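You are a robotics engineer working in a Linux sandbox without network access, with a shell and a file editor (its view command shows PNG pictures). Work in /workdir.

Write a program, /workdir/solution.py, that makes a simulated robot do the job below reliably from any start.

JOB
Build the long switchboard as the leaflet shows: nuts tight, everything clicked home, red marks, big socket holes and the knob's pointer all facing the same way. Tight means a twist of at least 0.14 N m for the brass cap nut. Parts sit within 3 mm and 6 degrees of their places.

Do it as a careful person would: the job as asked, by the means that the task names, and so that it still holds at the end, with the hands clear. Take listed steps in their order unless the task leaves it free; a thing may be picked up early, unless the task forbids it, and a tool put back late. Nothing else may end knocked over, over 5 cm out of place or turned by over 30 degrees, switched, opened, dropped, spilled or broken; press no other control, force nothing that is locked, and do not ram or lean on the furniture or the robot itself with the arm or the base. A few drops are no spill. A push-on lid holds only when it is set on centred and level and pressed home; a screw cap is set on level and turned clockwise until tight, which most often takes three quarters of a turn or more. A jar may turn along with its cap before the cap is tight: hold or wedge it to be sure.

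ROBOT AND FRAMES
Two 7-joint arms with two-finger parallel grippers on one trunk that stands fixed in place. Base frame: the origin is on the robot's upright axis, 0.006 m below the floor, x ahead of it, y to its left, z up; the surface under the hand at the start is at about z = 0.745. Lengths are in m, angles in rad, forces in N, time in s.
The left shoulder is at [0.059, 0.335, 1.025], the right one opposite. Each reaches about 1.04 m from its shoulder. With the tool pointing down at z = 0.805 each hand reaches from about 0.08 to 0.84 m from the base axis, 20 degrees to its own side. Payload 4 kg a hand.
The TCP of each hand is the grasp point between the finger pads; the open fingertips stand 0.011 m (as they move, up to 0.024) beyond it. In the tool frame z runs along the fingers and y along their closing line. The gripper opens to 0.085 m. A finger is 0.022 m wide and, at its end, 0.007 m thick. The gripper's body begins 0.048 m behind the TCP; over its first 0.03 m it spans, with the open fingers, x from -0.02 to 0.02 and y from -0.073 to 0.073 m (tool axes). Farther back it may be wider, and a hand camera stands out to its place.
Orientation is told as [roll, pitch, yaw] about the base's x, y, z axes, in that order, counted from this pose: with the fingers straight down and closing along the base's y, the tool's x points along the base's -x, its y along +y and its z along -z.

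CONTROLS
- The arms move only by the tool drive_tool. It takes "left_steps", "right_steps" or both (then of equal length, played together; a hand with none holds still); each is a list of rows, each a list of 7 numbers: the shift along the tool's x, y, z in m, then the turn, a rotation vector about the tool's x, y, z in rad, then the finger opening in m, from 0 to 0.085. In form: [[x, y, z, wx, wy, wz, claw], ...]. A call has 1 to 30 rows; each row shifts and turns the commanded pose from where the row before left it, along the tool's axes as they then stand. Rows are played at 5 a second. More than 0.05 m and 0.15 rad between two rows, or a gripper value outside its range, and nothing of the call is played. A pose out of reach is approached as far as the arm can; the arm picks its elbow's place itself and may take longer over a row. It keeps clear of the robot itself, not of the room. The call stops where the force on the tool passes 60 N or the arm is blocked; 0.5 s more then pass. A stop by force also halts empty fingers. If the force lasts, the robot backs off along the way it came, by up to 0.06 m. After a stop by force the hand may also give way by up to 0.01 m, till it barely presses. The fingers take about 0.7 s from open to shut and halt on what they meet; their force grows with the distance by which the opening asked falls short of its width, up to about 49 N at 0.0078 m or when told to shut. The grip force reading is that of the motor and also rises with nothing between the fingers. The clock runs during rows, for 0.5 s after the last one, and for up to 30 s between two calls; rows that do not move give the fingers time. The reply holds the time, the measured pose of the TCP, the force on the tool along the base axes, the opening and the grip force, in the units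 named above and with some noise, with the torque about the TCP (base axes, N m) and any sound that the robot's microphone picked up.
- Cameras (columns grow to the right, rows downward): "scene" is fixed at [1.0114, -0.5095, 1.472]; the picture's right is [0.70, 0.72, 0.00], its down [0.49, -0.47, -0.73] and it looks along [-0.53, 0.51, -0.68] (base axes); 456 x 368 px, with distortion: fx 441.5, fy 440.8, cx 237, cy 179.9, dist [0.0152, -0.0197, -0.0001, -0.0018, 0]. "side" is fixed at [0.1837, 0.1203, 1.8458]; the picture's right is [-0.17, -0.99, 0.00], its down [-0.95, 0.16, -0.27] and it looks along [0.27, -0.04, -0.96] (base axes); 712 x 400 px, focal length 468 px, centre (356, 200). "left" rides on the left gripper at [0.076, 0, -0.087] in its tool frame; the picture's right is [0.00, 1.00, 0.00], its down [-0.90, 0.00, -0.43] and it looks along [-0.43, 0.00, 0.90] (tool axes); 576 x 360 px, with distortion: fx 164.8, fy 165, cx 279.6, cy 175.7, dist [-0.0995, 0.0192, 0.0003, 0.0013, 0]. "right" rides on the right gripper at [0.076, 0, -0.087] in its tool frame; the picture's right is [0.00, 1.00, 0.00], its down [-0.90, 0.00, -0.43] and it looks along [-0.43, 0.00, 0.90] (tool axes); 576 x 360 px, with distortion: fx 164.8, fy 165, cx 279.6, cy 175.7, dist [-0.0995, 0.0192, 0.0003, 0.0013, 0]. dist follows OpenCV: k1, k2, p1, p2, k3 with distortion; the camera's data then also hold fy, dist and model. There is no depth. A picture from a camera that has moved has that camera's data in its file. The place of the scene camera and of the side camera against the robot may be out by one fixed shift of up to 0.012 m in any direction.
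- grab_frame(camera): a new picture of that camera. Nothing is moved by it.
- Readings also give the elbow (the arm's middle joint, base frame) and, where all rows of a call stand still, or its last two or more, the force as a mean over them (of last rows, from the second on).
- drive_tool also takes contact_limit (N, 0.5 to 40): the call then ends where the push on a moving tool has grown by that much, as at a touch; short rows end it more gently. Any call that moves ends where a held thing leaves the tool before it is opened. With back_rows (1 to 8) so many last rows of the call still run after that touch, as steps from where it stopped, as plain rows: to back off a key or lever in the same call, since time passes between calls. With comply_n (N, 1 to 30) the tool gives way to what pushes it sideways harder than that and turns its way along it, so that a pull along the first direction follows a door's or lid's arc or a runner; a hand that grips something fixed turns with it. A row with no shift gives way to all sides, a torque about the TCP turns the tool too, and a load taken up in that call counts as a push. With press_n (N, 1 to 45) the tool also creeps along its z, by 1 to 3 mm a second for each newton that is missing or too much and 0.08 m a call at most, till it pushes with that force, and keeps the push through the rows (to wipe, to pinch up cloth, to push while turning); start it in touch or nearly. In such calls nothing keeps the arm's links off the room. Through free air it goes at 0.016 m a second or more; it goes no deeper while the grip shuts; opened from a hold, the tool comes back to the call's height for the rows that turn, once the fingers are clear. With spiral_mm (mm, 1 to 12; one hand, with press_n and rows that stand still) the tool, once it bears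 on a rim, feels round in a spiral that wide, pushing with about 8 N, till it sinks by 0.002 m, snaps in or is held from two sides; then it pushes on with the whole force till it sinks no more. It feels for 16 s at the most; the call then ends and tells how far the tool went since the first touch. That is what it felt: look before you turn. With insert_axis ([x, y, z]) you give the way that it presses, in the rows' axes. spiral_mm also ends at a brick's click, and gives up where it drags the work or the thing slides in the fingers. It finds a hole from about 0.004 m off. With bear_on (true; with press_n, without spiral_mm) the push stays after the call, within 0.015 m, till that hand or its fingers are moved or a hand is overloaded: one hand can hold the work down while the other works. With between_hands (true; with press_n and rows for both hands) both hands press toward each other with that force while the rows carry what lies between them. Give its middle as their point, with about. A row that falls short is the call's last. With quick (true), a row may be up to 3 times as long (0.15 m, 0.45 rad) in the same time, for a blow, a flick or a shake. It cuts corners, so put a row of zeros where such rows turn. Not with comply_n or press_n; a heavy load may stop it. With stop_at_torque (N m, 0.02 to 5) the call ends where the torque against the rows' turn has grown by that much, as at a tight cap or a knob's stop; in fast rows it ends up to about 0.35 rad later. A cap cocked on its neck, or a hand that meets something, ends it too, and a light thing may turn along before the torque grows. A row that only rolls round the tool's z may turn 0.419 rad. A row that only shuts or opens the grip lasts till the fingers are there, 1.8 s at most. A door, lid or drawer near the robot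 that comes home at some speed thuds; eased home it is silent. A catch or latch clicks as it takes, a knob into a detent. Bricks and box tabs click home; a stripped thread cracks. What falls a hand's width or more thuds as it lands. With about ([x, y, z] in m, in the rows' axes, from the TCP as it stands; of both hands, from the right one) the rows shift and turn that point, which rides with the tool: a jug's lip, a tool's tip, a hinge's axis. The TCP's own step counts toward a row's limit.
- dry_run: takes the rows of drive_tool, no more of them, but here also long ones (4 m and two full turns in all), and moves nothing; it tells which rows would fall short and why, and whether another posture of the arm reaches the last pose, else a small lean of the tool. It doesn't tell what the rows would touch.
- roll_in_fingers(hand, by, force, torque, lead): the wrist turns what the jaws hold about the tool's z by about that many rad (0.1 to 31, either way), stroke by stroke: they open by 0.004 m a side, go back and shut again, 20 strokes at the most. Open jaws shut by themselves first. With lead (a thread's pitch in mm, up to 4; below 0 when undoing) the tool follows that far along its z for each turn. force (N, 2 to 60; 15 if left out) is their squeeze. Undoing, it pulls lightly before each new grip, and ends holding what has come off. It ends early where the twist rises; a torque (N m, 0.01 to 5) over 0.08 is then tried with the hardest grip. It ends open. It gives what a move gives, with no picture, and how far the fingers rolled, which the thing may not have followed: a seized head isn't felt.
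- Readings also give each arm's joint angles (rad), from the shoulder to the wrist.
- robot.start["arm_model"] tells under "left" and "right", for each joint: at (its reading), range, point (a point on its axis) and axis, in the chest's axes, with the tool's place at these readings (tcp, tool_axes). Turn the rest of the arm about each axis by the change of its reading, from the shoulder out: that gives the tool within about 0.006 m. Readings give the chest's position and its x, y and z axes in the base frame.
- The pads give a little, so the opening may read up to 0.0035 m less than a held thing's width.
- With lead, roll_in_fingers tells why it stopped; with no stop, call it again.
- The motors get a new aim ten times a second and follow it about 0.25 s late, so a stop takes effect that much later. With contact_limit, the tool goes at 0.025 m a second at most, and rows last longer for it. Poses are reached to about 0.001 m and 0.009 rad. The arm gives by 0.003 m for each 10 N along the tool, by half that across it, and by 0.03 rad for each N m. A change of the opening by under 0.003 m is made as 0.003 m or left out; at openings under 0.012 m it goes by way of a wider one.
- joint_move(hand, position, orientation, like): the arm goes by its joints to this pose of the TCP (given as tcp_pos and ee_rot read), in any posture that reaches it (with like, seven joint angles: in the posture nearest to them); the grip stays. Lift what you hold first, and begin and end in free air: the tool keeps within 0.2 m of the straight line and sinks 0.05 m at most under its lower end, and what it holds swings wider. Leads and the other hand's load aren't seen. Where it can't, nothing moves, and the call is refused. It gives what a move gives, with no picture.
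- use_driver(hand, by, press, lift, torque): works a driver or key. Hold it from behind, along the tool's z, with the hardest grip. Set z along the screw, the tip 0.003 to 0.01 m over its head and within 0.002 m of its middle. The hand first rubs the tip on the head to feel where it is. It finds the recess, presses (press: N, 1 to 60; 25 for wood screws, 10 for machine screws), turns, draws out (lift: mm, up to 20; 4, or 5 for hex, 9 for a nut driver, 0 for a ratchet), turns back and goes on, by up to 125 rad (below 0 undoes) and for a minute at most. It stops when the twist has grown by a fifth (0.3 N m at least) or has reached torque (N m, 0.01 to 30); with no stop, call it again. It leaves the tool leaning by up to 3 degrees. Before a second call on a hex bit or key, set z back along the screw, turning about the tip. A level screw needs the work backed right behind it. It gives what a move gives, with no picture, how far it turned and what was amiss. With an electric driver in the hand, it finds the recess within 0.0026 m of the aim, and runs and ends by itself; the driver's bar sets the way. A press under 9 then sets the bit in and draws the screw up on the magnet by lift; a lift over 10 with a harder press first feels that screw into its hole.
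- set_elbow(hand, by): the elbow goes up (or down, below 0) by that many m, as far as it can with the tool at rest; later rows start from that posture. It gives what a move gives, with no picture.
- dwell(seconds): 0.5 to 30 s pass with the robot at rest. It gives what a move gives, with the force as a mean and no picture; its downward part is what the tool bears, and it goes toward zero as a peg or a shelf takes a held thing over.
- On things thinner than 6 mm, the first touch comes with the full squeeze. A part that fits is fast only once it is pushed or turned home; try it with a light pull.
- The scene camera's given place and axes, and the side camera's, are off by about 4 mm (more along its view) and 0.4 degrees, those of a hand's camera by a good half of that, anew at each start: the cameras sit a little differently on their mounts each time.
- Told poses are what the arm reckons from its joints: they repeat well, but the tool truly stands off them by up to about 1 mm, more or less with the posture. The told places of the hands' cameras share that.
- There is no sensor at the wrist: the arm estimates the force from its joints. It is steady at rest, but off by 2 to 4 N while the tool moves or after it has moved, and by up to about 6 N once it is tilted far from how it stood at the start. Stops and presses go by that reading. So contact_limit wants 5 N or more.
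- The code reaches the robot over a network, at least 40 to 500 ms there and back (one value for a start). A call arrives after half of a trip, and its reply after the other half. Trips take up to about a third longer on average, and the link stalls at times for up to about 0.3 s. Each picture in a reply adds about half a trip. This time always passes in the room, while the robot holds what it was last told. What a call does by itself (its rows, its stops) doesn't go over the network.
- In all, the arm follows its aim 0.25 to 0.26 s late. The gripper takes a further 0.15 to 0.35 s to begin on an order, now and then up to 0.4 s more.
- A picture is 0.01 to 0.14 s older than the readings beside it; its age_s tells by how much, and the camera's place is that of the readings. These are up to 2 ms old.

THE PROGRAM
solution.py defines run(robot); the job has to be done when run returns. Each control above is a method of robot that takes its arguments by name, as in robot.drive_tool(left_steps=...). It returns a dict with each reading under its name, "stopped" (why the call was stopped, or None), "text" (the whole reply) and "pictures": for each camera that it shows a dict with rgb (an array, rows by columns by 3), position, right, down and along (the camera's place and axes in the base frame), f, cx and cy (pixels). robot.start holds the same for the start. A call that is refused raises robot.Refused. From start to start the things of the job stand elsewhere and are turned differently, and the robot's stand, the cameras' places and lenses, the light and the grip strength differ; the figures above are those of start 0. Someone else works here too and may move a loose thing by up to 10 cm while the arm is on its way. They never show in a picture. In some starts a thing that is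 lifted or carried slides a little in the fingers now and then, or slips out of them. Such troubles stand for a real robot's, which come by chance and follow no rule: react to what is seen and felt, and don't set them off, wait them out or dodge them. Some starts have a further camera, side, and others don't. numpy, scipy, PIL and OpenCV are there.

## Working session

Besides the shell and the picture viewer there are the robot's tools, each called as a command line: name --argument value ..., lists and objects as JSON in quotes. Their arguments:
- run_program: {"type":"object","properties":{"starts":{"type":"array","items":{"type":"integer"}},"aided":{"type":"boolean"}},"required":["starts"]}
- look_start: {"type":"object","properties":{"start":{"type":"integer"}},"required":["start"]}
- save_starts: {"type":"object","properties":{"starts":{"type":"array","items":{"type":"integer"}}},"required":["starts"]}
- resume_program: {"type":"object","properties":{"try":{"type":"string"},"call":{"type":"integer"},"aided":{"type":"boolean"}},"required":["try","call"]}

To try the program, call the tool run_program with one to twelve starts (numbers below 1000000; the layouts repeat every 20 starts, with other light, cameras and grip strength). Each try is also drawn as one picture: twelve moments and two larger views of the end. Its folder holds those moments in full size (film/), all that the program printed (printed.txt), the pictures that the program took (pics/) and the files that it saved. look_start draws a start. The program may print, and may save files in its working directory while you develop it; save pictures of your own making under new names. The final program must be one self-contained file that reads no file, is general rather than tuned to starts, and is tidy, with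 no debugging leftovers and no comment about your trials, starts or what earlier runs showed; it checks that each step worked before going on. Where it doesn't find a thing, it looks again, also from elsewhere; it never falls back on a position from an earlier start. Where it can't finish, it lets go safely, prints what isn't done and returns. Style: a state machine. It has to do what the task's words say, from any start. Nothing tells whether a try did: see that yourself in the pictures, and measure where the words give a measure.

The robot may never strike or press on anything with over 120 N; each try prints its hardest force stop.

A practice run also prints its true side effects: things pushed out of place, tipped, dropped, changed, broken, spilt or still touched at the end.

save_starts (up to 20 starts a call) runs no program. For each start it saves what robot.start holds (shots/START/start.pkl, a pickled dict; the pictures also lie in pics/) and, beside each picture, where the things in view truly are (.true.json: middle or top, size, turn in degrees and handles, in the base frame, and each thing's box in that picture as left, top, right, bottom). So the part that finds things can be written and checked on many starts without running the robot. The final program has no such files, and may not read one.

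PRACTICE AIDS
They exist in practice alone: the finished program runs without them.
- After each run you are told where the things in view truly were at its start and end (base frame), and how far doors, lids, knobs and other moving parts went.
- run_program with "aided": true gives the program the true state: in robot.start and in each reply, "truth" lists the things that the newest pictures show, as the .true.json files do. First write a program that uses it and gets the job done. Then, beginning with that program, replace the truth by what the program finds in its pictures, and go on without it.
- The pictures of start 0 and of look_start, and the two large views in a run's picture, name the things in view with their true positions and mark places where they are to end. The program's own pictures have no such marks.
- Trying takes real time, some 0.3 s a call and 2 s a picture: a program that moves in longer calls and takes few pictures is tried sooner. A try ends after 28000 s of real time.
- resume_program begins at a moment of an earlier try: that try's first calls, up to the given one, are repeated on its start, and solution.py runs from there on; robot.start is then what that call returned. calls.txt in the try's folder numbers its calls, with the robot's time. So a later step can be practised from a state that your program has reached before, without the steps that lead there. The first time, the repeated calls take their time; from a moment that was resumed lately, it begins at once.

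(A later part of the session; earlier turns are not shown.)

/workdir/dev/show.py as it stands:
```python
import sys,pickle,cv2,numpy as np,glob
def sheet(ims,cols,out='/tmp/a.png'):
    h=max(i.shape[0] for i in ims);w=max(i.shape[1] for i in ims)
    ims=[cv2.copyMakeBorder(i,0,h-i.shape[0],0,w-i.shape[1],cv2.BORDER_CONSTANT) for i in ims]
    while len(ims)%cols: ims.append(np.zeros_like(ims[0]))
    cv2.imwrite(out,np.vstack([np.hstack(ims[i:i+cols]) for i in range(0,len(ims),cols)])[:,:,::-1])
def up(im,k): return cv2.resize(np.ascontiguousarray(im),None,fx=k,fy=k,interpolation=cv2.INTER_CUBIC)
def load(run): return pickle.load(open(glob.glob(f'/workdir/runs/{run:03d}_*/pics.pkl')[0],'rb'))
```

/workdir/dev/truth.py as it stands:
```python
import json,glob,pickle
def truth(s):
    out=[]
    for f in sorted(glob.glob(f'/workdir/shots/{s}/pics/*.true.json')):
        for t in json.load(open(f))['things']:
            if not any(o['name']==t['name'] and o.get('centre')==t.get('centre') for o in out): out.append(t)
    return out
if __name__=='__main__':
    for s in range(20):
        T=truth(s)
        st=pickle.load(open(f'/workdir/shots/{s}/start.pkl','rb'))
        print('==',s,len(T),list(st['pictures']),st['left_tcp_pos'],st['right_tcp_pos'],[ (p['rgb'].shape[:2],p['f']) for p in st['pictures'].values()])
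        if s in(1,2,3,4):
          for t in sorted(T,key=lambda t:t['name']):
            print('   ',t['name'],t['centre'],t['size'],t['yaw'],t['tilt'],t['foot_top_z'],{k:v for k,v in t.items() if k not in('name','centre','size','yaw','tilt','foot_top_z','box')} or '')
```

```bash
cd /workdir && cat src/35_shapes.py src/40_bench.py
```

```text
# ---------------------------------------------------------------------------
# The loose parts: origin in the middle of the top face, y toward the mark; sizes in mm before scaling
# ---------------------------------------------------------------------------

WHITE, SHADE, DARK, BRASS, RED, SPOT, TINT, HOLE = range(8)


def spread_directions(count):
    """Unit vectors spread evenly over the sphere."""
    height = 1 - (2 * np.arange(count) + 1) / count
    angle = np.arange(count) * np.pi * (3 - np.sqrt(5))
    return np.column_stack([*(np.sqrt(1 - height ** 2) * [np.cos(angle), np.sin(angle)]), height])


def midpoints(length, pitch):
    """Evenly spaced fractions of a length, at most a pitch apart."""
    count = int(length / pitch) + 1
    return (np.arange(count) + 0.5) / count


class Prism:
    """A convex solid of one paint: a polygon drawn out from a top to a bottom height."""

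    def __init__(self, polygon, top, bottom, paint):
        self.polygon, self.top, self.bottom, self.paint = polygon, top, bottom, paint
        self.sides = np.roll(polygon, -1, 0) - polygon
        self.normals = np.vstack([unit(np.cross(self.sides, Z)), Z, -Z])
        self.offsets = np.r_[np.sum(self.normals[:-2] * polygon, 1), top, -bottom]
        self.corners = np.vstack([polygon + Z * top, polygon + Z * bottom])

    def skin(self, pitch):
        """Rows of point, normal, paint and area."""
        low, size = self.polygon.min(0), np.ptp(self.polygon, axis=0)
        grid = low + size * np.array([(a, b, 0) for a in midpoints(size[0], pitch) for b in midpoints(size[1], pitch)])
        lid = grid[(grid @ self.normals[:-2].T < self.offsets[:-2]).all(1)]
        faces = [(lid + Z * z, normal, size[0] * size[1] / len(grid)) for z, normal in ((self.top, Z), (self.bottom, -Z))]
        height = self.top - self.bottom
        for start, side, normal in zip(self.polygon, self.sides, self.normals):
            length = np.linalg.norm(side)
            points = [start + side * a + Z * (self.bottom + height * b)
                      for a in midpoints(length, pitch) for b in midpoints(height, pitch)]
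            faces.append((points, normal, length * height / len(points)))
        return np.array([[*p, *normal, self.paint, area] for points, normal, area in faces for p in points])

    def edges(self, pitch):
        """Rows of point, the normals of the two faces that meet there, and length."""
        lines, walls = [], self.normals[:-2]
        for start, side, wall, before in zip(self.polygon, self.sides, walls, np.roll(walls, 1, 0)):
            lines.append((start + Z * self.top, side, Z, wall))
            if self.top - self.bottom > 0.5:
                lines.append((start + Z * self.bottom, side, -Z, wall))
                lines.append((start + Z * self.bottom, Z * (self.top - self.bottom), before, wall))
        return np.array([[*(start + way * t), *a, *b, np.linalg.norm(way) / len(fractions)]
                         for start, way, a, b in lines
                         for fractions in [midpoints(np.linalg.norm(way), pitch)] for t in fractions])

    def hides(self, points, direction):
        """Which rays from these points along one direction run through the solid."""
        rate = self.normals @ direction + 1e-9
        crossing = (self.offsets[:, None] - self.normals @ points.T) / rate[:, None]
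        return np.maximum(crossing[rate < 0].max(0), 0) + 0.05 < crossing[rate > 0].min(0)


def block(width, length, top, bottom, paint=WHITE, at=(0, 0)):
    square = np.array([[-1, -1, 0], [1, -1, 0], [1, 1, 0], [-1, 1, 0]]) / 2
    return Prism(square * [width, length, 0] + [*at, 0], top, bottom, paint)


def disc(diameter, top, bottom, paint=WHITE, at=(0, 0)):
    return Prism(ring(20 if diameter > 10 else 8) * diameter / 2 + [*at, 0], top, bottom, paint)


def module(width, *rest):
    return [block(width, 55, 0, -FLANGE), *rest]


FLANGE = 4.3
SOLIDS = dict(
    plate=[block(*PLATE_SIZE, 0, -PLATE_THICKNESS)],
    switch=module(21.9, block(11.3, 33.7, -FLANGE, -14.5), block(13, 26, 1.8, 0), block(10, 2, -14.5, -20.8),
                  *(block(6, 6, -14.5, -20.8, BRASS, (0, y)) for y in (-9.5, 9.5))),
    lamp=module(21.9, block(14.2, 21, -FLANGE, -20.8), block(13, 21, 2.8, 0, RED)),
    holder=module(21.9, block(15.6, 31.6, -FLANGE, -20.8), block(10, 25.5, 0.2, 0, SPOT)),
    socket=module(44.2, block(31, 34, -FLANGE, -14.5), block(26, 28, -14.5, -20.8)),
    fan=module(44.2, block(35.7, 29, -FLANGE, -20.8, DARK), disc(5.8, 12.6, 0)),
    knob=[disc(26, 0, -15.7)],
    nut=[disc(18.8, -1.7, -12.3, BRASS), disc(13, 0, -13.7, BRASS)],
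    carrier=[block(13.7, 31.4, 0, -13, DARK), block(9.3, 25, -13, -27.6),
             *(block(9.7, 4.5, -16.5, -25, BRASS, (0, y)) for y in (-8.7, 8.7))])

# Small dark spots and red tints that tell the sides apart: (paint, x, y, z, facing up or down, weight)
MARKS = dict(
    switch=[(TINT, x, 10, 2.8, 1, 40) for x in (-3, 0, 3)],
    holder=[(SPOT, 0, y, 0.2, 1, 50) for y in (-3, 0, 3)],
    socket=[(HOLE, x, y, 0, 1, 90) for x, y in ((0, 11.5), (-9, -1.7), (9, -1.7), (-8.2, -10.5), (8.2, -10.5))],
    fan=[(SPOT, x, y, 0, 1, 30) for x, y in ((0, 17), (15, 8), (15, -8.5), (0, -16), (-15, -8.5),
                                             (-5, -22), (0, -22), (5, -22))],
    knob=[(TINT, 0, y, 0, 1, 70) for y in (4, 7, 10)] + [(HOLE, 0, 0, -15.7, -1, 150)],
    nut=[(HOLE, 0, 0, -13.7, -1, 80)])

# The tilts at which each part can rest on level ground
RESTS = dict(switch=(0, 70, 180), lamp=(0, 76, 180), holder=(0, 79, 180), socket=(0, 65, 180), fan=(0, 74),
             knob=(0, 90, 180), nut=(0, 90, 180), carrier=(0, 90, 180))
ROUND = ("knob", "nut")

SIGHT_LINES = spread_directions(500).astype(np.float32)


class Samples:
    """Points on a shape's faces and edges, with the weight that each has along each line of sight."""

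    def __init__(self, solids, marks, pitch, centre, size):
        def exposed(rows):
            return np.array([~np.any([solid.hides(rows[:, :3], line) for solid in solids], 0) for line in SIGHT_LINES])

        skin = np.vstack([solid.skin(pitch) for solid in solids])
        skin[(skin[:, 6] == WHITE) & ((skin[:, 5] < 0.5) | (skin[:, 2] < 0)), 6] = SHADE
        skin = np.vstack([skin] + [[x, y, z, 0, 0, 2 * up, paint, weight] for paint, x, y, z, up, weight in marks])
        weights = exposed(skin) * (SIGHT_LINES @ skin[:, 3:6].T > 0) * skin[:, 7]
        skin, self.areas = skin[weights.any(0)], np.float32(weights[:, weights.any(0)])
        self.points, self.normals = np.float32((skin[:, :3] - centre) * size).T, np.float32(skin[:, 3:6]).T
        self.paints = np.float32(skin[:, 6])

        edges = np.vstack([solid.edges(1.3 * pitch) for solid in solids])
        first, second = edges[:, 3:6], edges[:, 6:9]
        faces_in_view = (SIGHT_LINES @ first.T > 0).astype(int) + (SIGHT_LINES @ second.T > 0)
        sharp = np.sum(first * second, 1) < 0.5
        weights = exposed(edges) * ((faces_in_view == 1) + 0.5 * (faces_in_view == 2) * sharp) * edges[:, 9]
        edges, self.lengths = edges[weights.any(0)], np.float32(weights[:, weights.any(0)])
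        self.edge_points = np.float32((edges[:, :3] - centre) * size).T
        self.tangents = np.float32(unit(np.cross(edges[:, 3:6], edges[:, 6:9]))).T


class Shape:
    """A kind of part at the kit's scale."""

    def __init__(self, kind, scale):
        self.kind, self.solids, self.size = kind, SOLIDS[kind], scale * MM
        skin = np.vstack([solid.skin(1.5) for solid in self.solids])
        self.cloud = skin[:, :3] * self.size
        self.centre = np.average(self.cloud, 0, skin[:, 7])
        self.corners = np.vstack([solid.corners for solid in self.solids]) * self.size

    @cached_property
    def coarse(self):
        return Samples(self.solids, [], 7, self.centre / self.size, self.size)

    @cached_property
    def fine(self):
        return Samples(self.solids, MARKS.get(self.kind, []), 3, self.centre / self.size, self.size)

    @cached_property
    def handles(self):
        """Every pair of opposite faces that the fingers can span; the first solid's ends serve for fitting."""
        pairs = [(solid, normal) for solid in self.solids[:1 if self.kind in ROUND else 2]
                 for normal in [*solid.normals[:len(solid.polygon) // 2], *[Z] * (self.kind in ROUND)]]
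        handles = [Handle(self, solid, normal, solid is self.solids[0] and
                          (normal[2] == 0 if self.kind in (*ROUND, "carrier") else normal[0] == 0)) for solid, normal in pairs]
        return [handle for handle in handles if handle.width < WIDE_OPEN]


# ---------------------------------------------------------------------------
# The bench: maps of all that stands fast, in the frame of the box's rim and in mm before scaling
# ---------------------------------------------------------------------------

TABLE, BOARD, TIMBER, PLATE, OTHER = range(5)
TABLE_TOP, BOARD_TOP = -57.5, -45.5
PLATE_ON_BATTENS = np.array([0, -110, -28])
MAP_LOW, MAP_HIGH = np.array([-660, -340]), np.array([660, 330])
FIXTURES = (
    [((-423, 423), (-188, 64), BOARD_TOP, BOARD), ((-175.5, 175.5), (-37, 37), 0, TIMBER)]
    + [((-407, -201), (y - 2.5, y + 2.5), -28, TIMBER) for y in (21.3, -21.7, -83.5, -126)]
    + [((201, 413), (y - 2.5, y + 2.5), -28, TIMBER) for y in (21.3, -21.7)]
    + [((x - 2.5, x + 2.5), (-97, -66), -30, TIMBER) for x in (217.5, 234)]
    + [((x - 5, x + 5), (-140, -80), -31, TIMBER) for x in (-118, 118)]
    + [((152 * a, 186 * a), (13 * b, 47 * b), -33, TIMBER) for a in (-1, 1) for b in (-1, 1)]
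    + [((x - 3, x + 3), (-3, 3), 13.5, TIMBER) for x in (-STUD_X, STUD_X)])
LEAFLET_HEIGHT, LEAFLET_SLOPE = 285, 1.8


def map_grid(pitch, height=0.0):
    xs, ys = np.meshgrid(*(np.arange(a, b, pitch, dtype=np.float32) for a, b in zip(MAP_LOW, MAP_HIGH)))
    return np.dstack([xs, ys, np.zeros_like(xs) + height])


def cells_under(points):
    """Rows and columns of these points in a map with cells of 1 mm."""
    cells = np.clip(np.rint(points[..., :2] - MAP_LOW).astype(np.int32), 0, MAP_HIGH - MAP_LOW - 1)
    return cells[..., 1], cells[..., 0]


class Bench:
    """Where the kit is, how large it is, and how high and of what everything around it is."""

    def __init__(self, box, scale):
        self.box, self.scale = box, scale
        self.height = np.full((MAP_HIGH - MAP_LOW)[::-1], TABLE_TOP, np.float32)
        self.surface = np.full(self.height.shape, TABLE, np.uint8)
        for fixture in FIXTURES:
            self.add(*fixture)

    def world(self, points):
        return self.box(np.asarray(points) * (MM * self.scale))

    def local(self, points):
        return self.box.inverse(points) / (MM * self.scale)

    def pose(self, x, y, z):
        return Pose(self.world([x, y, z]), self.box.R)

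    def add(self, xs, ys, top, surface):
        low, high = np.rint(np.sort([xs, ys]).T - MAP_LOW).astype(int)
        area = np.s_[low[1]:high[1] + 1, low[0]:high[0] + 1]
        self.surface[area][self.height[area] < top] = surface
        self.height[area] = np.maximum(self.height[area], top)

    def balance(self, views):
        """Let each camera know how the grey kit board looks to it."""
        spots = map_grid(6, BOARD_TOP)[self.surface[::6, ::6] == BOARD]
        spots = self.world(spots[np.abs(spots[:, 0]) > 0.6 * PLATE_SIZE[0]])
        for camera in {view.camera for view in views}:
            seen = [sample(view.rgb, pixels[view.shows(pixels)][:, None])[:, 0] for view in views
                    if view.camera is camera for pixels in [view.project(spots)] if view.shows(pixels).any()]
            camera.grey = np.median(np.vstack(seen), 0).astype(np.float32)

    def warmth(self, views, grid):
        """How warm in tone the views show a grid of points, or NaN where none shows them."""
        points, total, weights = self.world(grid), 0, 0
        for view in views:
            pixels = view.project(points)
            weight = sample(view.clear, pixels) * unit(view.eye.p - points)[..., 2] ** 4
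            total = total + weight * sum(view.camera.tones(sample(view.rgb, pixels))[1:])
            weights = weights + weight
        return total / np.where(weights > 0.02, weights, np.nan)

    def chart_surroundings(self, views):
        """Add the table's front edge and the leaflet, both found where the warm tone of the wood ends."""
        grid = map_grid(4, TABLE_TOP)
        warmth = self.warmth(views, grid)
        usual = np.nanmedian(warmth[self.surface[::4, ::4] == TABLE])
        bare = np.nan_to_num(ramp(warmth / usual, 0.9, 0.3))
        self.surface[:4 * np.argmax(bare.mean(1) < 0.2)] = OTHER

        def front_edge(degrees):
            turned = grid @ spin(Z, degrees).T
            band = cv2.blur(sample(bare, (turned[..., :2] - MAP_LOW) / 4), (107, 3))
            step = ndimage.correlate1d(band, [-0.3, -0.3, 0, 0.5, 0.5], axis=0)
            step *= (np.abs(turned[..., :2] - [0, 180]) < [350, 100]).all(2)
            return step.max(), degrees, turned.reshape(-1, 3)[step.argmax()]

        _, degrees, middle = max(map(front_edge, range(-30, 31)))
        leaflet = Pose(middle, spin(Z, degrees))
        across, behind = np.meshgrid(np.arange(-300, 300, 2), np.arange(12, 28, 3))
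        paper = np.nan_to_num(ramp(self.warmth(views, leaflet(np.dstack([across, behind, behind * LEAFLET_SLOPE])))
                                   / usual, 0.9, 0.3)).mean(0)
        run = np.cumsum(paper - np.median(paper) / 2)
        left, right = across[0, [run.argmin(), run.argmax()]]
        across, behind, _ = np.moveaxis(leaflet.inverse(map_grid(1)), 2, 0)
        flare = np.clip(behind / 3, 0, 20)
        under = (across > left - flare) & (across < right + flare) & (behind > 0)
        self.height[under] = TABLE_TOP + np.minimum(3 + behind[under] * LEAFLET_SLOPE, LEAFLET_HEIGHT)
        self.surface[under] = OTHER

    def hides(self, eye, rays, point):
        """Which rays from an eye end on something that stands in front of a point."""
        eye, point, rays = self.local(eye), self.local(point), rays @ self.box.R
        hidden = np.zeros(rays.shape[:-1], bool)
        for level in np.arange(point[2] + 4, 14, 3):
            way = (level - eye[2]) / np.minimum(rays[..., 2], -0.02)
            hidden |= (self.height[cells_under(eye + rays * way[..., None])] >= level) & (way < np.linalg.norm(point - eye) - 8)
        return hidden

    def unrest(self, points):
        """By how many mm each set of points floats above the bench or reaches into it."""
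        points = self.local(points)
        heights = [self.height[cells_under(points + 2 * way)] for way in (X + Y, X - Y, Y - X, -X - Y)]
        return np.maximum((points[..., 2] - np.max(heights, 0)).min(-1), (np.min(heights, 0) - points[..., 2]).max(-1))

    def backdrop(self, view):
        """The kind of surface that each pixel would show if no loose part lay about."""
        eye, rays = self.local(view.eye.p), view.camera.ray_grid @ (self.box.R.T @ view.eye.R).T
        slope = (rays[..., :2] / np.minimum(rays[..., 2:], -0.02)).astype(np.float32)
        kinds = np.zeros(slope.shape[:2], np.uint8)
        for level in np.r_[np.arange(TABLE_TOP, 10, 4), np.arange(12, eye[2] - 10, 12)]:
            cells = slope * np.float32(level - eye[2]) + np.float32(eye[:2] - MAP_LOW)
            met = cv2.remap(self.height, cells, None, cv2.INTER_NEAREST, borderValue=TABLE_TOP) >= level
            kinds[met] = cv2.remap(self.surface, cells, None, cv2.INTER_NEAREST, borderValue=OTHER)[met]
        return cv2.resize(kinds, view.camera.shape[::-1], interpolation=cv2.INTER_NEAREST)

    def evidence(self, view):
        """For each paint and each pixel, from 0 (surely not that paint) over 100 (no telling) to 200."""
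        if view.evidence is None:
            light, yellow, red = view.camera.tones(view.rgb)
            behind = self.backdrop(view)
            board, timber, other = (cv2.dilate((behind == kind).astype(np.uint8), np.ones((7, 7))) > 0
                                    for kind in (BOARD, TIMBER, OTHER))
            grey = ramp(np.abs(yellow), 0.3, 0.16) * ramp(np.abs(red), 0.25, 0.13)
            plain = (grey * (behind == BOARD) * view.clear * ramp(np.abs(light + 0.1), 0.5, 0.35))[::4, ::4]
            level = cv2.GaussianBlur(plain * light[::4, ::4], (0, 0), 5) / (cv2.GaussianBlur(plain, (0, 0), 5) + 0.01)
            light = light - cv2.resize(level, light.shape[::-1])
            table = yellow[(behind == TABLE) & (view.clear > 0)]
            wood = np.where(timber, 0.7, np.where(behind == TABLE, np.median(table) if table.size > 500 else 0.5, 0.3))
            bright = ramp(light, 0.12, 0.35)
            white = np.where(board | other, bright, ramp(light, -0.3, 0.05)) * grey * 2 - 1
            shade = np.where(board | other, (1 + bright) / 2, 1) * ramp(light, -1.3, -0.7) * grey * 2 - 1
            dark = ramp(light, -0.15, -0.5) * (1 + ramp(np.abs(yellow), 0.45, 0.25)) - 1
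            glare = np.maximum(ramp(light, 0.5, 0.8), ramp(np.float32(view.rgb[..., 0]), 215, 240))
            brass = np.maximum(ramp(yellow - wood, 0.05, 0.25) + ramp(yellow - wood, -0.1, 0.1), glare) - 1
            paints = np.stack([white, shade, dark, brass, ramp(red - 0.4 * np.abs(yellow), 0.1, 0.3) * 2 - 1])
            paints[:, other] = np.minimum(paints[:, other], 0)
            paints[BRASS:, timber] = np.minimum(paints[BRASS:, timber], 0)
            view.evidence = (100.5 + 100 * paints).astype(np.uint8)
        return view.evidence
```

```bash
cd /workdir && cat src/45_recognise.py src/50_stock.py
```

```text
# ---------------------------------------------------------------------------
# Recognising the loose parts
# ---------------------------------------------------------------------------

CROP_SIZE, CROP_PITCH = 144, 0.7 * MM
EDGE_WORTH = 2.0
ANY_WAY = np.diag([MM, MM, MM, 0.06, 0.06, 0.06])
NO_TILTING = ANY_WAY[[0, 1, 2, 5]]


def axes_along(z, hint):
    x = unit(np.cross(hint, z))
    return np.column_stack([x, np.cross(z, x), z])


def attitudes(ups, step):
    """Rotations that turn each of these directions of a part upward, each with many turns about the upright."""
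    return np.array([[spin(Z, degrees) @ axes_along(up, Y).T for degrees in range(0, 360, step)] for up in ups])


ANY_ATTITUDES = attitudes(spread_directions(80), 20)
REST_ATTITUDES = {kind: attitudes([spin(Y, tilt) @ Z for tilt in (*tilts, -tilts[1])], 10) for kind, tilts in RESTS.items()}
ROUND_ATTITUDES = np.array([spin(Z, degrees) @ spin(X, tilt) for tilt, step in
                            ((0, 360), (45, 45), (90, 20), (135, 45), (180, 360)) for degrees in range(0, 360, step)])


class Crop:
    """The surroundings of a point, as one view would show them if it looked straight at that point."""

    def __init__(self, bench, view, point, others=(), held=False):
        self.eye = Pose(view.eye.p, axes_along(unit(point - view.eye.p), view.eye.R[:, 1]))
        self.focal = np.float32(np.linalg.norm(point - view.eye.p) / CROP_PITCH)
        across, down = np.meshgrid(*[np.arange(CROP_SIZE) - CROP_SIZE / 2] * 2)
        rays = unit(np.dstack([across, down, 0 * down + self.focal])) @ self.eye.R.T
        pixels = view.project(self.eye.p + rays)
        self.rgb = sample(view.rgb, pixels)
        free = np.uint8(~bench.hides(self.eye.p, rays, point))
        for other in others:
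            corners = self.eye.inverse(other.corners)
            cv2.fillConvexPoly(free, hull(corners[:, :2] * self.focal / corners[:, 2:] + CROP_SIZE / 2), 0)
        valid = free if held else free * sample(view.unmasked(3), pixels)
        light, yellow, red = view.camera.tones(self.rgb)
        window = cv2.getStructuringElement(cv2.MORPH_ELLIPSE, (21, 21))
        spot = ramp(cv2.morphologyEx(light, cv2.MORPH_BLACKHAT, window), 0.03, 0.3)
        blush = cv2.morphologyEx(cv2.GaussianBlur(red, (0, 0), 1), cv2.MORPH_TOPHAT, window)
        tint = 1.3 * blush / (cv2.dilate(blush, window) + 0.1)
        hoop = cv2.circle(np.zeros((15, 15), np.uint8), (7, 7), 7, 1)
        hole = ramp(cv2.erode(light, hoop) - cv2.erode(light, None), 0.03, 0.35)
        paints = [(sample(layer, pixels) / 100 - 1) * valid for layer in bench.evidence(view)]
        self.paints = np.vstack(paints + [(mark - 0.3) * valid for mark in (spot, tint, hole)]).astype(np.float32)
        self.blurred = cv2.GaussianBlur(self.paints, (0, 0), 3)
        slopes = [cv2.Scharr(tone, -1, 1, 0) + 1j * cv2.Scharr(tone, -1, 0, 1) for tone in (np.exp(light / 2) * 2, yellow)]
        energy = cv2.GaussianBlur(sum(np.abs(slope) ** 2 for slope in slopes), (0, 0), 2.5)
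        grain = sum(slope ** 2 for slope in slopes) / (energy + 1.0) / 2 * valid
        self.grain = np.dstack([grain.real, grain.imag]).astype(np.float32)

    def pixels(self, p, R, points):
        placed = (R.reshape(-1, 3) @ points).reshape(len(R), 3, -1) + p[..., None]
        zoom = self.focal / placed[:, 2]
        return [np.clip(placed[:, i] * zoom + CROP_SIZE / 2, 0, CROP_SIZE - 1) for i in (0, 1)]

    def score(self, samples, p, R, sharp):
        """How many square mm speak for each pose; p and R hold groups of poses that lie close together."""
        groups = p.shape[:2]
        p, R = np.float32(self.eye.inverse(p)).reshape(-1, 3), np.float32(self.eye.R.T @ R).reshape(-1, 3, 3)
        toward = -np.einsum("hij,hi->hj", R, unit(p))
        line = np.argmax(toward[::groups[1]] @ SIGHT_LINES.T, 1)
        across, down = self.pixels(p, R, samples.points)
        found = cv2.remap(self.paints if sharp else self.blurred, across, down + samples.paints * CROP_SIZE, cv2.INTER_LINEAR)
        total = (found * np.minimum(toward @ samples.normals, 1)).reshape(*groups, -1) @ samples.areas[line, :, None]
        if sharp:
            grain = cv2.remap(self.grain, *self.pixels(p, R, samples.edge_points), cv2.INTER_LINEAR)
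            a, b = R[:, 0] @ samples.tangents, R[:, 1] @ samples.tangents
            along = ((b * b - a * a) * grain[..., 0] - 2 * a * b * grain[..., 1]) / np.sqrt(a * a + b * b + 1e-3)
            total += EDGE_WORTH * along.reshape(*groups, -1) @ samples.lengths[line, :, None]
        return total[..., 0]


@dataclass(eq=False)
class Part:
    """A part as it was last seen."""
    shape: Shape
    pose: Pose
    score: float = 0.0

    @property
    def kind(self):
        return self.shape.kind

    @property
    def centre(self):
        return self.pose(self.shape.centre)

    @property
    def corners(self):
        return self.pose(self.shape.corners)


def best_views(bench, views, point, count):
    """Near views that show a point with room around it, from directions as different as may be."""
    around = point + np.vstack([ring(8) * 0.025, ring(4) * 0.008])
    worth = np.array([np.mean(view.shows(view.project(around)) & ~bench.hides(view.eye.p, unit(around - view.eye.p), point)) ** 3
                      * unit(view.eye.inverse(point))[2] / np.linalg.norm(view.eye.p - point) for view in views])
    lines = unit([view.eye.p - point for view in views])
    chosen = []
    while len(chosen) < count and worth.max() > 0.7:
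        chosen.append(views[worth.argmax()])
        worth *= ramp(np.linalg.norm(lines - lines[worth.argmax()], axis=1), 0, 0.5)
    return chosen


class Matcher:
    """Finds the pose of a shape that best explains some crops and lets it rest on the bench."""

    def __init__(self, bench, crops, shape):
        self.bench, self.crops, self.shape = bench, crops, shape

    def off_rest(self, R):
        """By how many degrees these attitudes are tilted beyond the nearest natural one."""
        beyond = np.degrees(np.arccos(np.clip(R[..., 2, 2:], -1, 1))) - RESTS[self.shape.kind]
        return np.take_along_axis(beyond, np.abs(beyond).argmin(-1)[..., None], -1)[..., 0]

    def doubt(self, p, R, sharp):
        """What speaks against poses whatever the pictures show."""
        frame = np.swapaxes(R @ self.shape.coarse.edge_points, -1, -2) + p[..., None, :]
        askew = np.minimum(np.abs(self.off_rest(R)), 10) * (4 if self.shape.kind in ROUND else 2)
        return 30 * np.clip(self.bench.unrest(frame) - 2, 0, 12) + sharp * askew

    def rate(self, p, R, sharp):
        samples = self.shape.fine if sharp else self.shape.coarse
        return np.average([crop.score(samples, p, R, sharp) for crop in self.crops], 0,
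                          [crop.focal ** -1.5 for crop in self.crops])

    def climb(self, p, R, strides, sharp, freedom=ANY_WAY):
        """Improve many poses of the shape's centre at once, in strides of so many mm; the best comes first."""
        count = len(freedom)
        probes = np.vstack([np.zeros(count), np.eye(count), -np.eye(count)])
        p, each = np.broadcast_to(p, (len(R), 3)), np.arange(len(R))
        for stride in strides:
            def trial(steps):
                steps = stride * steps @ freedom
                turns = turn(steps[..., 3:].reshape(-1, 3)).reshape(len(steps), -1, 3, 3)
                moved = p[:, None] + steps[..., :3], turns @ R[:, None]
                return *moved, self.rate(*moved, sharp) - self.doubt(*moved, sharp)

            scores = trial(probes[None])[2]
            here, ahead, behind = np.split(scores, [1, 1 + count], 1)
            leap = (ahead - behind) / np.maximum(2 * (2 * here - ahead - behind), np.abs(ahead - behind) / 1.5 + 1e-6)
            moved_p, moved_R, scores = trial(np.stack([0 * leap, leap, leap / 2, probes[scores.argmax(1)]], 1))
            best = scores.argmax(1)
            p, R, scores = moved_p[each, best], moved_R[each, best], scores[each, best]
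        order = np.argsort(-scores)
        return p[order], R[order], scores[order]

    def sweep(self, point, choices, count, freedom):
        """Climb from the best turn about the upright of each of the likeliest ways to lie."""
        R = choices.reshape(-1, 1, 3, 3)
        scores = self.rate(np.broadcast_to(point, R.shape[:3]), R, False).reshape(choices.shape[:2])
        ups = np.argsort(-scores.max(1))[:count]
        return self.climb(point, choices[ups, scores[ups].argmax(1)], (3, 3, 2), False, freedom)

    def rough(self, point):
        """The likeliest poses near a point, both askew and at rest on level ground, and the best score."""
        for _ in range(2):
            p, R, scores = self.sweep(point, ANY_ATTITUDES, 20, ANY_WAY)
            point = p[0]
        rest_p, rest_R, _ = self.sweep(point, REST_ATTITUDES[self.shape.kind], 4, NO_TILTING)
        return np.vstack([p[:10], rest_p]), np.vstack([R[:10], rest_R]), scores[0]

    def exact(self, p, R):
        """The part that fits best, starting from rough poses and trying its look-alike sides too."""
        if self.shape.kind in ROUND:
            p, R = p[0], ROUND_ATTITUDES
        else:
            p, R = np.vstack([p, p]), np.vstack([R, R @ spin(Z, 180)])
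        p, R, _ = self.climb(p, R, (1.5, 1), True, NO_TILTING)
        p, R, _ = self.climb(p[:8], R[:8], (1.5, 1), True)
        if self.shape.kind == "knob":
            sides = [spin(Y, over) @ spin(Z, degrees) for over in (0, 180) for degrees in range(0, 360, 20)]
            p, R, _ = self.climb(p[0], R[0] @ sides, (1.5, 1), True)
        p, R, scores = self.climb(p[:3], R[:3], (1, 0.7, 0.5, 0.5, 0.3), True)
        beyond = self.off_rest(R[0])
        return self.part(p[0], spin(unit(np.cross(R[0, :, 2], Z)), beyond * (abs(beyond) < 4)) @ R[0], scores[0])

    def part(self, centre, R, score):
        return Part(self.shape, Pose(centre - R @ self.shape.centre, R), float(score))


# ---------------------------------------------------------------------------
# Keeping stock of the parts
# ---------------------------------------------------------------------------

LEAST_SCORE = dict(switch=350, lamp=350, holder=350, socket=600, fan=600, knob=220, nut=130, carrier=250)
CABLE_THICKNESS = 14
KIT_REACH = 480


def round_window(size):
    return cv2.getStructuringElement(cv2.MORPH_ELLIPSE, (size, size))


class Stock:
    """What is known of the parts: a find is a patch on the bench, with its best reading as each kind."""

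    def __init__(self, bench, wanted):
        self.bench, self.wanted = bench, wanted
        self.shapes = {kind: Shape(kind, bench.scale) for kind in SOLIDS}
        self.finds, self.fitted = [], []
        self.cables = np.zeros(bench.height[::2, ::2].shape, np.uint8)

    @property
    def loose(self):
        """The readings of the finds that agree best with what the kit still holds."""
        wanted = list(self.wanted)
        for part in self.fitted:
            wanted.remove(part.kind)
        merit = np.array([[max(find[kind].score - LEAST_SCORE[kind], 0) if kind in find else 0 for kind in wanted]
                          for find in self.finds]).reshape(len(self.finds), len(wanted))
        return [self.finds[i][wanted[j]] for i, j in zip(*linear_sum_assignment(merit, True)) if merit[i, j] > 0]

    def forget(self, part):
        self.finds = [find for find in self.finds if part not in find.values()]

    def footprint(self, part, cell):
        return hull((self.bench.local(part.corners)[:, :2] - MAP_LOW) / cell)

    def patches(self, views):
        """Maps in cells of 2 mm: where the views agree on something pale, on something brassy, and what they cover."""
        ground = ndimage.grey_opening(self.bench.height[::2, ::2], 9)
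        looks = [np.dstack([paints[[SHADE, RED]].max(0), paints[BRASS]]) for paints in map(self.bench.evidence, views)]
        agreed = False
        for height in (9, 20):
            grid = self.bench.world(map_grid(2, ground + height)).astype(np.float32)
            total, weights = 0, 2.0
            for view, look in zip(views, looks):
                pixels, way = view.project(grid), np.float32(view.eye.p) - grid
                weight = way[..., 2] ** 2 / np.sum(way ** 2, -1) ** 2 * sample(view.clear, pixels)
                total, weights = total + weight[..., None] * sample(look, pixels), weights + weight
            agreed |= cv2.GaussianBlur(total / weights[..., None], (0, 0), 1) > 130
        return agreed[..., 0], agreed[..., 1], weights > 12, self.bench.world(map_grid(2, ground + 12))

    def update(self, views, near=None, radius=0.14):
        """Read every patch that no known part explains, and forget the parts that are not where they were."""
        pale, brassy, covered, points = self.patches(views)
        labels, _ = ndimage.label(cv2.dilate(np.uint8(brassy), round_window(3)))
        for label, box in enumerate(ndimage.find_objects(labels), 1):
            if near is None and max(labels[box].shape) > 35:
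                self.cables[labels == label] = 1
        covered &= (self.bench.surface[::2, ::2] != OTHER) & (np.abs(map_grid(2)[..., :2] - [0, -50]) < [580, 270]).all(2)
        if near is not None:
            covered &= np.linalg.norm((points - near)[..., :2], axis=-1) < radius
        patches = cv2.morphologyEx(np.uint8(pale | brassy & (self.cables == 0)), cv2.MORPH_OPEN, round_window(5))
        for part in self.loose:
            under = cv2.fillConvexPoly(0 * patches, self.footprint(part, 2), 1) > 0
            if covered[under].all() and patches[under].mean() < 0.25:
                self.forget(part)
        known = self.loose
        self.finds = [find for find in self.finds if any(part in known for part in find.values())]
        known += self.fitted
        patches *= covered
        for _ in range(30):
            for part in known:
                patches &= 1 - cv2.dilate(cv2.fillConvexPoly(0 * patches, self.footprint(part, 2), 1), round_window(9))
            density = cv2.GaussianBlur(np.float32(patches), (0, 0), 5) * patches
            if density.max() < 0.17:
                break
            peak = np.unravel_index(density.argmax(), density.shape)
            labels, point = ndimage.label(patches)[0], points[peak]
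            for _ in range(3):
                patch = (labels == labels[peak]) & (np.linalg.norm((points - point)[..., :2], axis=-1) < 0.032)
                point = points[patch].mean(0)
            patches[patch & (np.linalg.norm(points - points[peak], axis=-1) < 0.02)] = 0
            find = self.read(views, point, [part for part in known if np.linalg.norm(part.centre - point) < 0.09])
            if find:
                self.finds.append(find)
                known.append(max(find.values(), key=lambda part: part.score))

    def read(self, views, point, others):
        """The credible readings of a patch, by kind."""
        crops = [Crop(self.bench, view, point, others) for view in best_views(self.bench, views, point, 4)]
        if len(crops) < 2:
            return {}
        matchers = [Matcher(self.bench, crops, shape) for kind, shape in self.shapes.items() if kind in RESTS]
        rough = [matcher.rough(point) for matcher in matchers]
        parts = [matcher.exact(p, R) for matcher, (p, R, score) in zip(matchers, rough)
                 if score > 0.35 * max(own[2] for own in rough)]
        for part in parts:
            part.score -= 2 * max(abs(self.bench.local(point)[0]) - KIT_REACH, 0)
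        return {part.kind: part for part in parts if part.score > LEAST_SCORE[part.kind]}

    def obstacles(self, without=None):
        """The bench's height map with the cables and the parts on it."""
        height = self.bench.height + CABLE_THICKNESS * np.kron(self.cables, np.ones((2, 2), np.uint8))
        for part in self.loose + self.fitted:
            if part is not without:
                points = self.bench.local(part.pose(part.shape.cloud))
                np.maximum.at(height, cells_under(points), points[:, 2])
        return height
```

```bash
cd /workdir && cat src/55_grasps.py dev/p1.py dev/data.py
```

```text
# ---------------------------------------------------------------------------
# Choosing grasps and ways
# ---------------------------------------------------------------------------

MOST_LEAN, PITCH_STEP = 56, 7.5
HOVER = 0.025
PAD_OFFSETS, PAD_DEPTHS = (0, -6, 6), (-3, 0, 2, 3.7, 6, 8.5)
FINGER_GAPS = ((5 * MM, 0.0), (2.5 * MM, 3.0))

# How near the hand may come to things: (pads or rest of the hand, mm beside, mm above, cost of coming nearer)
MARGINS = [(0, 0, 0.5, np.inf), (1, 3, 1, np.inf), (0, 1, 1.5, 4), (0, 2, 2.2, 2), (0, 4, 2.8, 1), (1, 10, 7, 3)]

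# For fitting a part: how far the tool may be pitched against it, and from how high (mm) it may slide into its seat
FITTING = dict(plate=(31, 0), nut=(0, 0), knob=(23, 1), carrier=(23, 2), **dict.fromkeys(CUTOUT_SIZE, (23, 6.5)))


def backed_off(tool, by=HOVER):
    return tool.shifted(-by * tool.R[:, 2])


@dataclass
class Grasp:
    """The tool's pose in a part's frame, the width held, and the opening before and after."""
    tool: Pose
    width: float
    opening: float
    cost: float


class Handle:
    """Two opposite faces of a part."""

    def __init__(self, shape, solid, axis, for_fitting):
        skin = solid.skin(1.0)
        face = skin[skin[:, 3:6] @ axis > 0.999]
        self.axis, self.for_fitting = axis, for_fitting
        self.centre = solid.corners.mean(0) * shape.size
        self.width = float(np.ptp(solid.corners @ axis) * shape.size)
        self.face, self.areas = (face[:, :3] * shape.size - self.centre) / MM, face[:, 7]
        around = shape.cloud - self.centre
        self.in_the_way = around[np.abs(around @ axis) > self.width / 2 + 0.4 * MM] / MM

    @cached_property
    def tool_axes(self):
        """The tool's axes for every way to close on these faces."""
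        ahead = X if self.axis[2] else -Z
        return np.array([spin(self.axis, degrees) @ axes_along(ahead, side * self.axis)
                         for degrees in np.arange(0, 360, PITCH_STEP) for side in (1, -1)])

    def grasps(self, R):
        """The grasps with these tool axes, the firmest first."""
        face, in_the_way, found = self.face @ R, self.in_the_way @ R, []
        for offset, depth in product(PAD_OFFSETS, PAD_DEPTHS):
            past = np.abs(face[:, 0] - offset) - 6, face[:, 2] - depth + 5
            inside_pad = 5 - np.hypot(*np.maximum(past, 0))
            hold = ramp(inside_pad, 0, 4) @ self.areas / min(0.6 * self.areas.sum(), 60)
            if hold > 0.15 and not np.any((np.abs(in_the_way[:, 0] - offset) < 12.5) & (in_the_way[:, 2] < depth + 1)):
                tool = Pose(self.centre + R @ [offset, 0, depth] * MM - R[:, 2] * fingertip(self.width), R)
                cost = -4 * np.log(min(hold, 1)) + abs(offset) / 8 + abs(depth - 3.7) / 10
                found += [Grasp(tool, self.width, min(self.width + 2 * gap, WIDE_OPEN), cost + extra)
                          for gap, extra in FINGER_GAPS]
        return sorted(found, key=lambda grasp: grasp.cost)


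class Terrain:
    """The heights of everything that a hand must keep clear of."""

    def __init__(self, bench, height):
        self.bench = bench
        self.widened = {beside: cv2.dilate(height, round_window(2 * beside + 1)) for _, beside, _, _ in MARGINS}

    def headroom(self, points, beside):
        """By how many mm all these points lie above whatever is within so many mm beside them."""
        points = self.bench.local(points)
        return float(np.min(points[..., 2] - self.widened[beside][cells_under(points)]))

    def crowding(self, tool, grasp, margins=MARGINS):
        """The cost of the hand's nearness to things in a grasp and on its way in."""
        clouds, cost = [tool(cloud) for cloud in hand_clouds(grasp.width, grasp.opening)], 0
        for back, (piece, beside, above, penalty) in product((0, HOVER / 2), margins):
            if self.headroom(clouds[piece] - back * tool.R[:, 2], beside) < above:
                cost += penalty / (2 if back else 1)
                if cost == np.inf:
                    break
        return cost

    def lift_needed(self, tool, opening, load=np.empty((0, 3))):
        """How far a pose must be raised for the hand and its load to travel safely."""
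        cloud = np.vstack([*hand_clouds(opening, opening), load])
        return max(0.0, (16 - self.headroom(tool(cloud), 10)) * MM)

    def route(self, arm, start, goal, load=np.empty((0, 3)), by_way_of=()):
        """Stops that lead up, across at the lowest safe height, and down to a goal."""
        height = max(start.p[2], goal.p[2])
        level = [Pose([*pose.p[:2], height], pose.R) for pose in (start, *by_way_of, goal)]
        lift = max(self.lift_needed(pose, arm.opening, load) for pose in arm.path(level[0], level, 0.015, 0.15))
        return [pose.shifted(Z * lift) for pose in level] + [goal]

    def free_spots(self):
        """Places on the bare board with room to set a part down, each with a cost for its tightness."""
        room = cv2.distanceTransform(np.uint8(self.widened[0] == BOARD_TOP), cv2.DIST_L2, 5)
        spots = np.array([(x, y, BOARD_TOP) for x in range(-360, 361, 60) for y in (-155, -125, -95)])
        return [(self.bench.world(spot), 3 * ramp(free, 60, 30)) for spot, free in zip(spots, room[cells_under(spots)]) if free > 30]


@dataclass
class Plan:
    """One pick and place: straight into the part's seat, or to a spot where it can be taken better."""
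    arm: Arm
    part: Part
    grasp: Grasp
    goal: Pose
    fits: bool
    cost: float

    @property
    def pick(self):
        return self.part.pose @ self.grasp.tool

    @property
    def place(self):
        return self.goal @ self.grasp.tool


class Planner:
    """Finds the cheapest next move of a part toward its seat."""

    def __init__(self, arms, terrain, part, seat):
        self.arms, self.terrain, self.part = arms, terrain, part
        turns = dict(nut=30, plate=360, lamp=180, holder=180, carrier=180).get(part.kind, 360)
        self.seats = [seat @ Pose(R=spin(Z, degrees)) for degrees in range(0, 360, turns)]
        self.most_pitch, self.slide = FITTING[part.kind]

    def fitting_cost(self, handle, R):
        pitch = degrees_between(R[:, 2], -Z)
        return (pitch / 12) ** 2 if handle.for_fitting and pitch < self.most_pitch + 0.1 else np.inf

    def stopovers(self):
        """Poses in which the part can be set down, and what it would cost to fit it from each."""
        shape, spots = self.part.shape, self.terrain.free_spots()
        if shape.kind == "plate" or not spots:
            return [], np.zeros(0)
        lying = min(RESTS[shape.kind][1] + 12, 90)
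        hinges = [handle.axis for handle in shape.handles if handle.for_fitting] if shape.kind in ROUND else [Y]
        hinge = min(hinges, key=lambda axis: abs(self.part.pose.R[2] @ axis))
        poses, costs = [], []
        for tilt, degrees, (spot, tightness) in product((0, lying, -lying), range(0, 360, 30), spots):
            R = self.terrain.bench.box.R @ spin(Z, degrees) @ spin(hinge, tilt)
            poses.append(Pose(spot - R @ shape.centre * [1, 1, 0] - Z * np.min(shape.corners @ R[2]), R))
            costs.append(tightness + (45 if tilt else 12))
        upright, seats = stacked(poses[:len(poses) // 3]), stacked(self.seats)
        onward = np.min([cost + arm.strain(upright @ Pose(handle.centre, R)) + arm.strain(seats @ Pose(handle.centre, R)).min()
                         for handle in shape.handles for R in handle.tool_axes[handle.tool_axes[:, 2, 2] < -0.8]
                         for cost in [self.fitting_cost(handle, R)] if cost < np.inf for arm in self.arms], 0)
        return poses, np.array(costs) + np.r_[onward, np.zeros(2 * len(onward))]

    def sketches(self):
        """Ways to hold the part and places to take it, with a cost that leaves out the finer points."""
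        stopovers, onward = self.stopovers()
        goals = self.seats + stopovers
        stack = stacked(goals)
        for handle, arm in product(self.part.shape.handles, self.arms):
            downward = -handle.tool_axes[..., 2] @ self.part.pose.R[2] > np.cos(np.radians(MOST_LEAN))
            for R in handle.tool_axes[downward]:
                tool = Pose(handle.centre - R[:, 2] * 0.017, R)
                picking = arm.strain(self.part.pose @ tool)
                if picking < np.inf:
                    places = stack @ tool
                    costs = picking + arm.strain(places) + np.r_[[self.fitting_cost(handle, R)] * len(self.seats), onward]
                    costs[-places.R[:, 2, 2] < np.cos(np.radians(MOST_LEAN))] = np.inf
                    for i in {*np.argsort(costs)[:2], *(len(self.seats) + np.argsort(costs[len(self.seats):])[:6])}:
                        yield costs[i], arm, handle, R, goals[i], i < len(self.seats)

    def best(self):
        best, bound, known = None, np.inf, {}
        for rough_cost, arm, handle, R, goal, fits in sorted(self.sketches(), key=lambda sketch: sketch[0]):
            if rough_cost >= bound:
                break
            key = (handle, R.tobytes())
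            if key not in known:
                known[key] = [(grasp.cost + self.terrain.crowding(self.part.pose @ grasp.tool, grasp), grasp)
                              for grasp in handle.grasps(R) if rough_cost + grasp.cost < bound]
            for cost, grasp in known[key]:
                if rough_cost + cost < bound:
                    place = (goal @ grasp.tool).shifted(Z * self.slide * MM * fits)
                    cost += rough_cost + self.terrain.crowding(place, grasp, MARGINS[:2] if fits else MARGINS)
                    if cost < bound:
                        best, bound = Plan(arm, self.part, grasp, goal, fits, cost), cost - 0.3
        return best


from data import *
SEAT=dict(nut=[(-163,13.7),(163,13.7)],knob=[(123.75,22)],carrier=[(-135,17.3)])
for k_,x in SLOTS: SEAT.setdefault(k_,[]).append((x,4.3))
def desc(pl,b):
    g=pl.grasp; h=[h for h in pl.part.shape.handles if h.width==g.width][0]; o=g.tool.R.T@(g.tool.p-h.centre)*1e3+[0,0,fingertip(g.width)*1e3]
    return '%s %s c%.0f w%.0f gap%.1f off%.0f d%.1f th%.0f lean %.0f/%.0f -> %s t%.0f'%(pl.arm.name[0],'FIT' if pl.fits else 'set',pl.cost,g.width*1e3,(g.opening-g.width)*500,o[0],o[2],180-g.tool.tilt,180-pl.pick.tilt,180-pl.place.tilt,b.local(pl.goal.p)[:2].round(),pl.goal.tilt)
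if __name__=='__main__':
  for s in map(int,sys.argv[1:]):
    f='/tmp/st%d.pkl'%s
    if not os.path.exists(f):
        V,b=scene(s); st=Stock(b,WANTED); st.update(V)
        pickle.dump((b.box.p,b.box.R,b.scale,b.height,b.surface,st.cables,[(p.kind,p.pose.p,p.pose.R) for p in st.loose]),open(f,'wb'))
    p_,R_,k,h,su,cab,parts=pickle.load(open(f,'rb')); b=Bench(Pose(p_,R_),k); b.height,b.surface=h,su; st=Stock(b,WANTED); st.cables=cab
    st.finds=[{kd:Part(st.shapes[kd],Pose(p,R),5000)} for kd,p,R in parts]
    class R0: start=pickle.load(open(f'/workdir/shots/{s}/start.pkl','rb'))
    rig=Rig(R0); T=0
    pl=Planner(rig.arms,Terrain(b,st.obstacles()),Part(st.shapes['plate'],b.pose(*PLATE_ON_BATTENS)),b.pose(0,0,3)).best(); print('==',s,pl and desc(pl,b))
    b.add((-177,177),(-38,38),3,PLATE); seats={k:list(v) for k,v in SEAT.items()}
    for part in sorted(st.loose,key=lambda p:(WANTED.index(p.kind),b.local(p.centre)[0])):
        x,z=seats[part.kind].pop(0); te=Terrain(b,st.obstacles(part)); cur=part; out=[]
        for i in range(4):
            t0=time.time(); pl=Planner(rig.arms,te,cur,b.pose(x,0,z+3)).best(); T+=time.time()-t0
            out.append(desc(pl,b) if pl else 'NONE')
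            if not pl or pl.fits: break
            cur=Part(part.shape,pl.goal)
        if len(out)>1 or not pl or pl.cost>8: print(' ',part.kind,'%.0f'%part.pose.tilt,b.local(part.centre)[:2].round(),' | '.join(out if len(out)==1 else out[:-1]+[out[-1][:10]]))
    print('  time %.0f'%T)
import os
os.environ.setdefault('OPENBLAS_NUM_THREADS','1')
import glob,pickle,sys,time
open('/tmp/sol_%d.py'%os.getpid(),'w').write(''.join(open(f).read() for f in sorted(glob.glob('/workdir/src/*.py'))))
sys.path.insert(0,'/tmp'); sys.dont_write_bytecode=True
S=__import__('sol_%d'%os.getpid()); sys.modules['sol']=S
globals().update({k:v for k,v in vars(S).items() if not k.startswith('__')})
from show import sheet,up
from truth import truth
np.set_printoptions(precision=2,suppress=True,linewidth=200)
STARTS=[0,1,3,5,6,7,8,9,10,12,13,14]
def start_tool(st,h):
    return Pose(st[h+'_tcp_pos'],Rotation.from_euler('xyz',st[h+'_ee_rot']).as_matrix()@np.diag([-1.,1,-1]))
def cameras(s):
    st=pickle.load(open(f'/workdir/shots/{s}/start.pkl','rb'))
    return {h:Camera(st['pictures'][h],start_tool(st,h)) for h in HANDS}
def views(s,run=7,cams=None):
    cams=cams or cameras(s); out=[]
    for p in pickle.load(open(f'/workdir/runs/{run:03d}_start{s}/pics.pkl','rb')):
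        if 'pic' in p:
            v=View(cams[p['cam']],p['pic'],p['widths'][p['cam']]); v.tag=p['tag']; v.hand=p['cam']; v.truth=p['truth']; v.poses=p['poses']; out.append(v)
    return out,cams
def true_plate(s):
    t=[t for t in truth(s) if 'plate' in t['name']][0]
    return Pose(np.array(t['centre'])+[0,0,0.0015],spin(Z,t['yaw'])),t['size'][0]/0.354
def ortho(v,pose,x0,x1,y0,y1,res,z=0,k=1,grid=10,gain=1):
    xs=np.arange(x0,x1,res);ys=np.arange(y1,y0,-res)
    G=np.stack([*np.meshgrid(xs,ys),np.full((len(ys),len(xs)),z)],-1)*MM*k
    im=cv2.remap(v.rgb,v.project(pose(G)).astype(np.float32),None,cv2.INTER_CUBIC)
    if gain!=1: im=np.clip(im*float(gain),0,255).astype(np.uint8)
    if grid:
        for x in np.arange(np.ceil(x0/grid)*grid,x1,grid):
            cv2.putText(im,'%d'%x,(int((x-x0)/res)-10,12),0,0.38,(0,255,0),1)
            for y in np.arange(np.ceil(y0/grid)*grid,y1,grid):
                cv2.circle(im,(int(round((x-x0)/res)),int(round((y1-y)/res))),1,(0,255,0),-1)
        for y in np.arange(np.ceil(y0/grid)*grid,y1,grid): cv2.putText(im,'%d'%y,(0,int((y1-y)/res)+4),0,0.38,(0,255,0),1)
    return im
def cviews(s,run=7):
    P,k,m=pickle.load(open('/workdir/dev/cal.pkl','rb'))[s]
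    cams=cameras(s)
    for h in HANDS: cams[h].mount=Pose(*m[h])
    return views(s,run,cams)[0],Pose(*P),k
def mosaic(V,pose,x0,x1,y0,y1,res,z,k,grid=20,pw=30):
    xs=np.arange(x0,x1,res);ys=np.arange(y1,y0,-res)
    G=pose(np.stack([*np.meshgrid(xs,ys),np.full((len(ys),len(xs)),z)],-1)*MM*k); acc=0;ws=1e-30
    for v in V:
        px=v.project(G); w=(sample(v.clear,px)*unit(v.eye.p-G)[...,2]**pw)[...,None]
        acc=acc+w*sample(v.rgb,px); ws=ws+w
    im=(acc/ws).astype(np.uint8)
    for x in np.arange(np.ceil(x0/grid)*grid,x1,grid):
        cv2.putText(im,'%d'%x,(int((x-x0)/res)-12,12),0,0.33,(0,255,0),1)
        for y in np.arange(np.ceil(y0/grid)*grid,y1,grid): cv2.circle(im,(int(round((x-x0)/res)),int(round((y1-y)/res))),1,(0,255,0),-1)
    for y in np.arange(np.ceil(y0/grid)*grid,y1,grid): cv2.putText(im,'%d'%y,(0,int((y1-y)/res)+4),0,0.38,(0,255,0),1)
    return im
def allviews(s,run=7):
    V,P,k=cviews(s,run); st=pickle.load(open(f'/workdir/shots/{s}/start.pkl','rb'))
    for h in HANDS:
        v=View([v.camera for v in V if v.hand==h][0],st['pictures'][h],0.085); v.tag='start'; v.hand=h; V.append(v)
    B,F=refit(V[:-2],P@Pose(np.array([0,110.3,28.6])*MM*k),k,[(BOX_EDGES,ORANGE)],[.003]*3+[.001,.001,.01])
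    return V,P,B,k
def scene(s):
    V,P,B,k=allviews(s); b=Bench(B,k); b.balance(V); b.chart_surroundings(V); return V,b

NAMES={'clip-in socket':'socket','clip-in switch':'switch','brass cap nut':'nut','fan speed module':'fan','fuse carrier':'carrier','fuse holder':'holder','pilot lamp module':'lamp','fan speed knob':'knob'}
def true_parts(s,V=None):
    T=[t for t in truth(s) if t['name'] in NAMES]
    for t in T: t['kind']=NAMES[t['name']]; t['c']=np.array(t['centre'])
    return T
def bbox_centre(part): c=part.shape.corners; return part.pose((c.min(0)+c.max(0))/2)
def draw(crop,part,z=2,cut=24,text=''):
    im=up(np.clip(crop.rgb*1.25,0,255).astype(np.uint8),z).copy()
    if part is not None:
        sm=part.shape.fine; p=np.float32(crop.eye.inverse(part.centre))[None]; R=np.float32(crop.eye.R.T@part.pose.R)[None]
        line=np.argmax(SIGHT_LINES@(-R[0].T@unit(p[0])))
        u,v=crop.pixels(p,R,sm.edge_points)
        for a,b,w in zip(u[0],v[0],sm.lengths[line]):
            if w>0: im[min(int((b+.5)*z),len(im)-1),min(int((a+.5)*z),len(im)-1)]=(0,255,0)
        u,v=crop.pixels(p,R,np.float32(np.array([[0,0,0],[0,.012,0]])-part.shape.centre).T)
        cv2.circle(im,(int((u[0,1]+.5)*z),int((v[0,1]+.5)*z)),1,(0,120,255),-1)
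    im=im[cut*z:-cut*z,cut*z:-cut*z].copy()
    for i,t in enumerate(text.split('|')): cv2.putText(im,t,(2,11+12*i),0,0.38,(255,255,0),1)
    return im
WANTED=['nut']*2+[k for k,x in SLOTS]+['knob','carrier']
```

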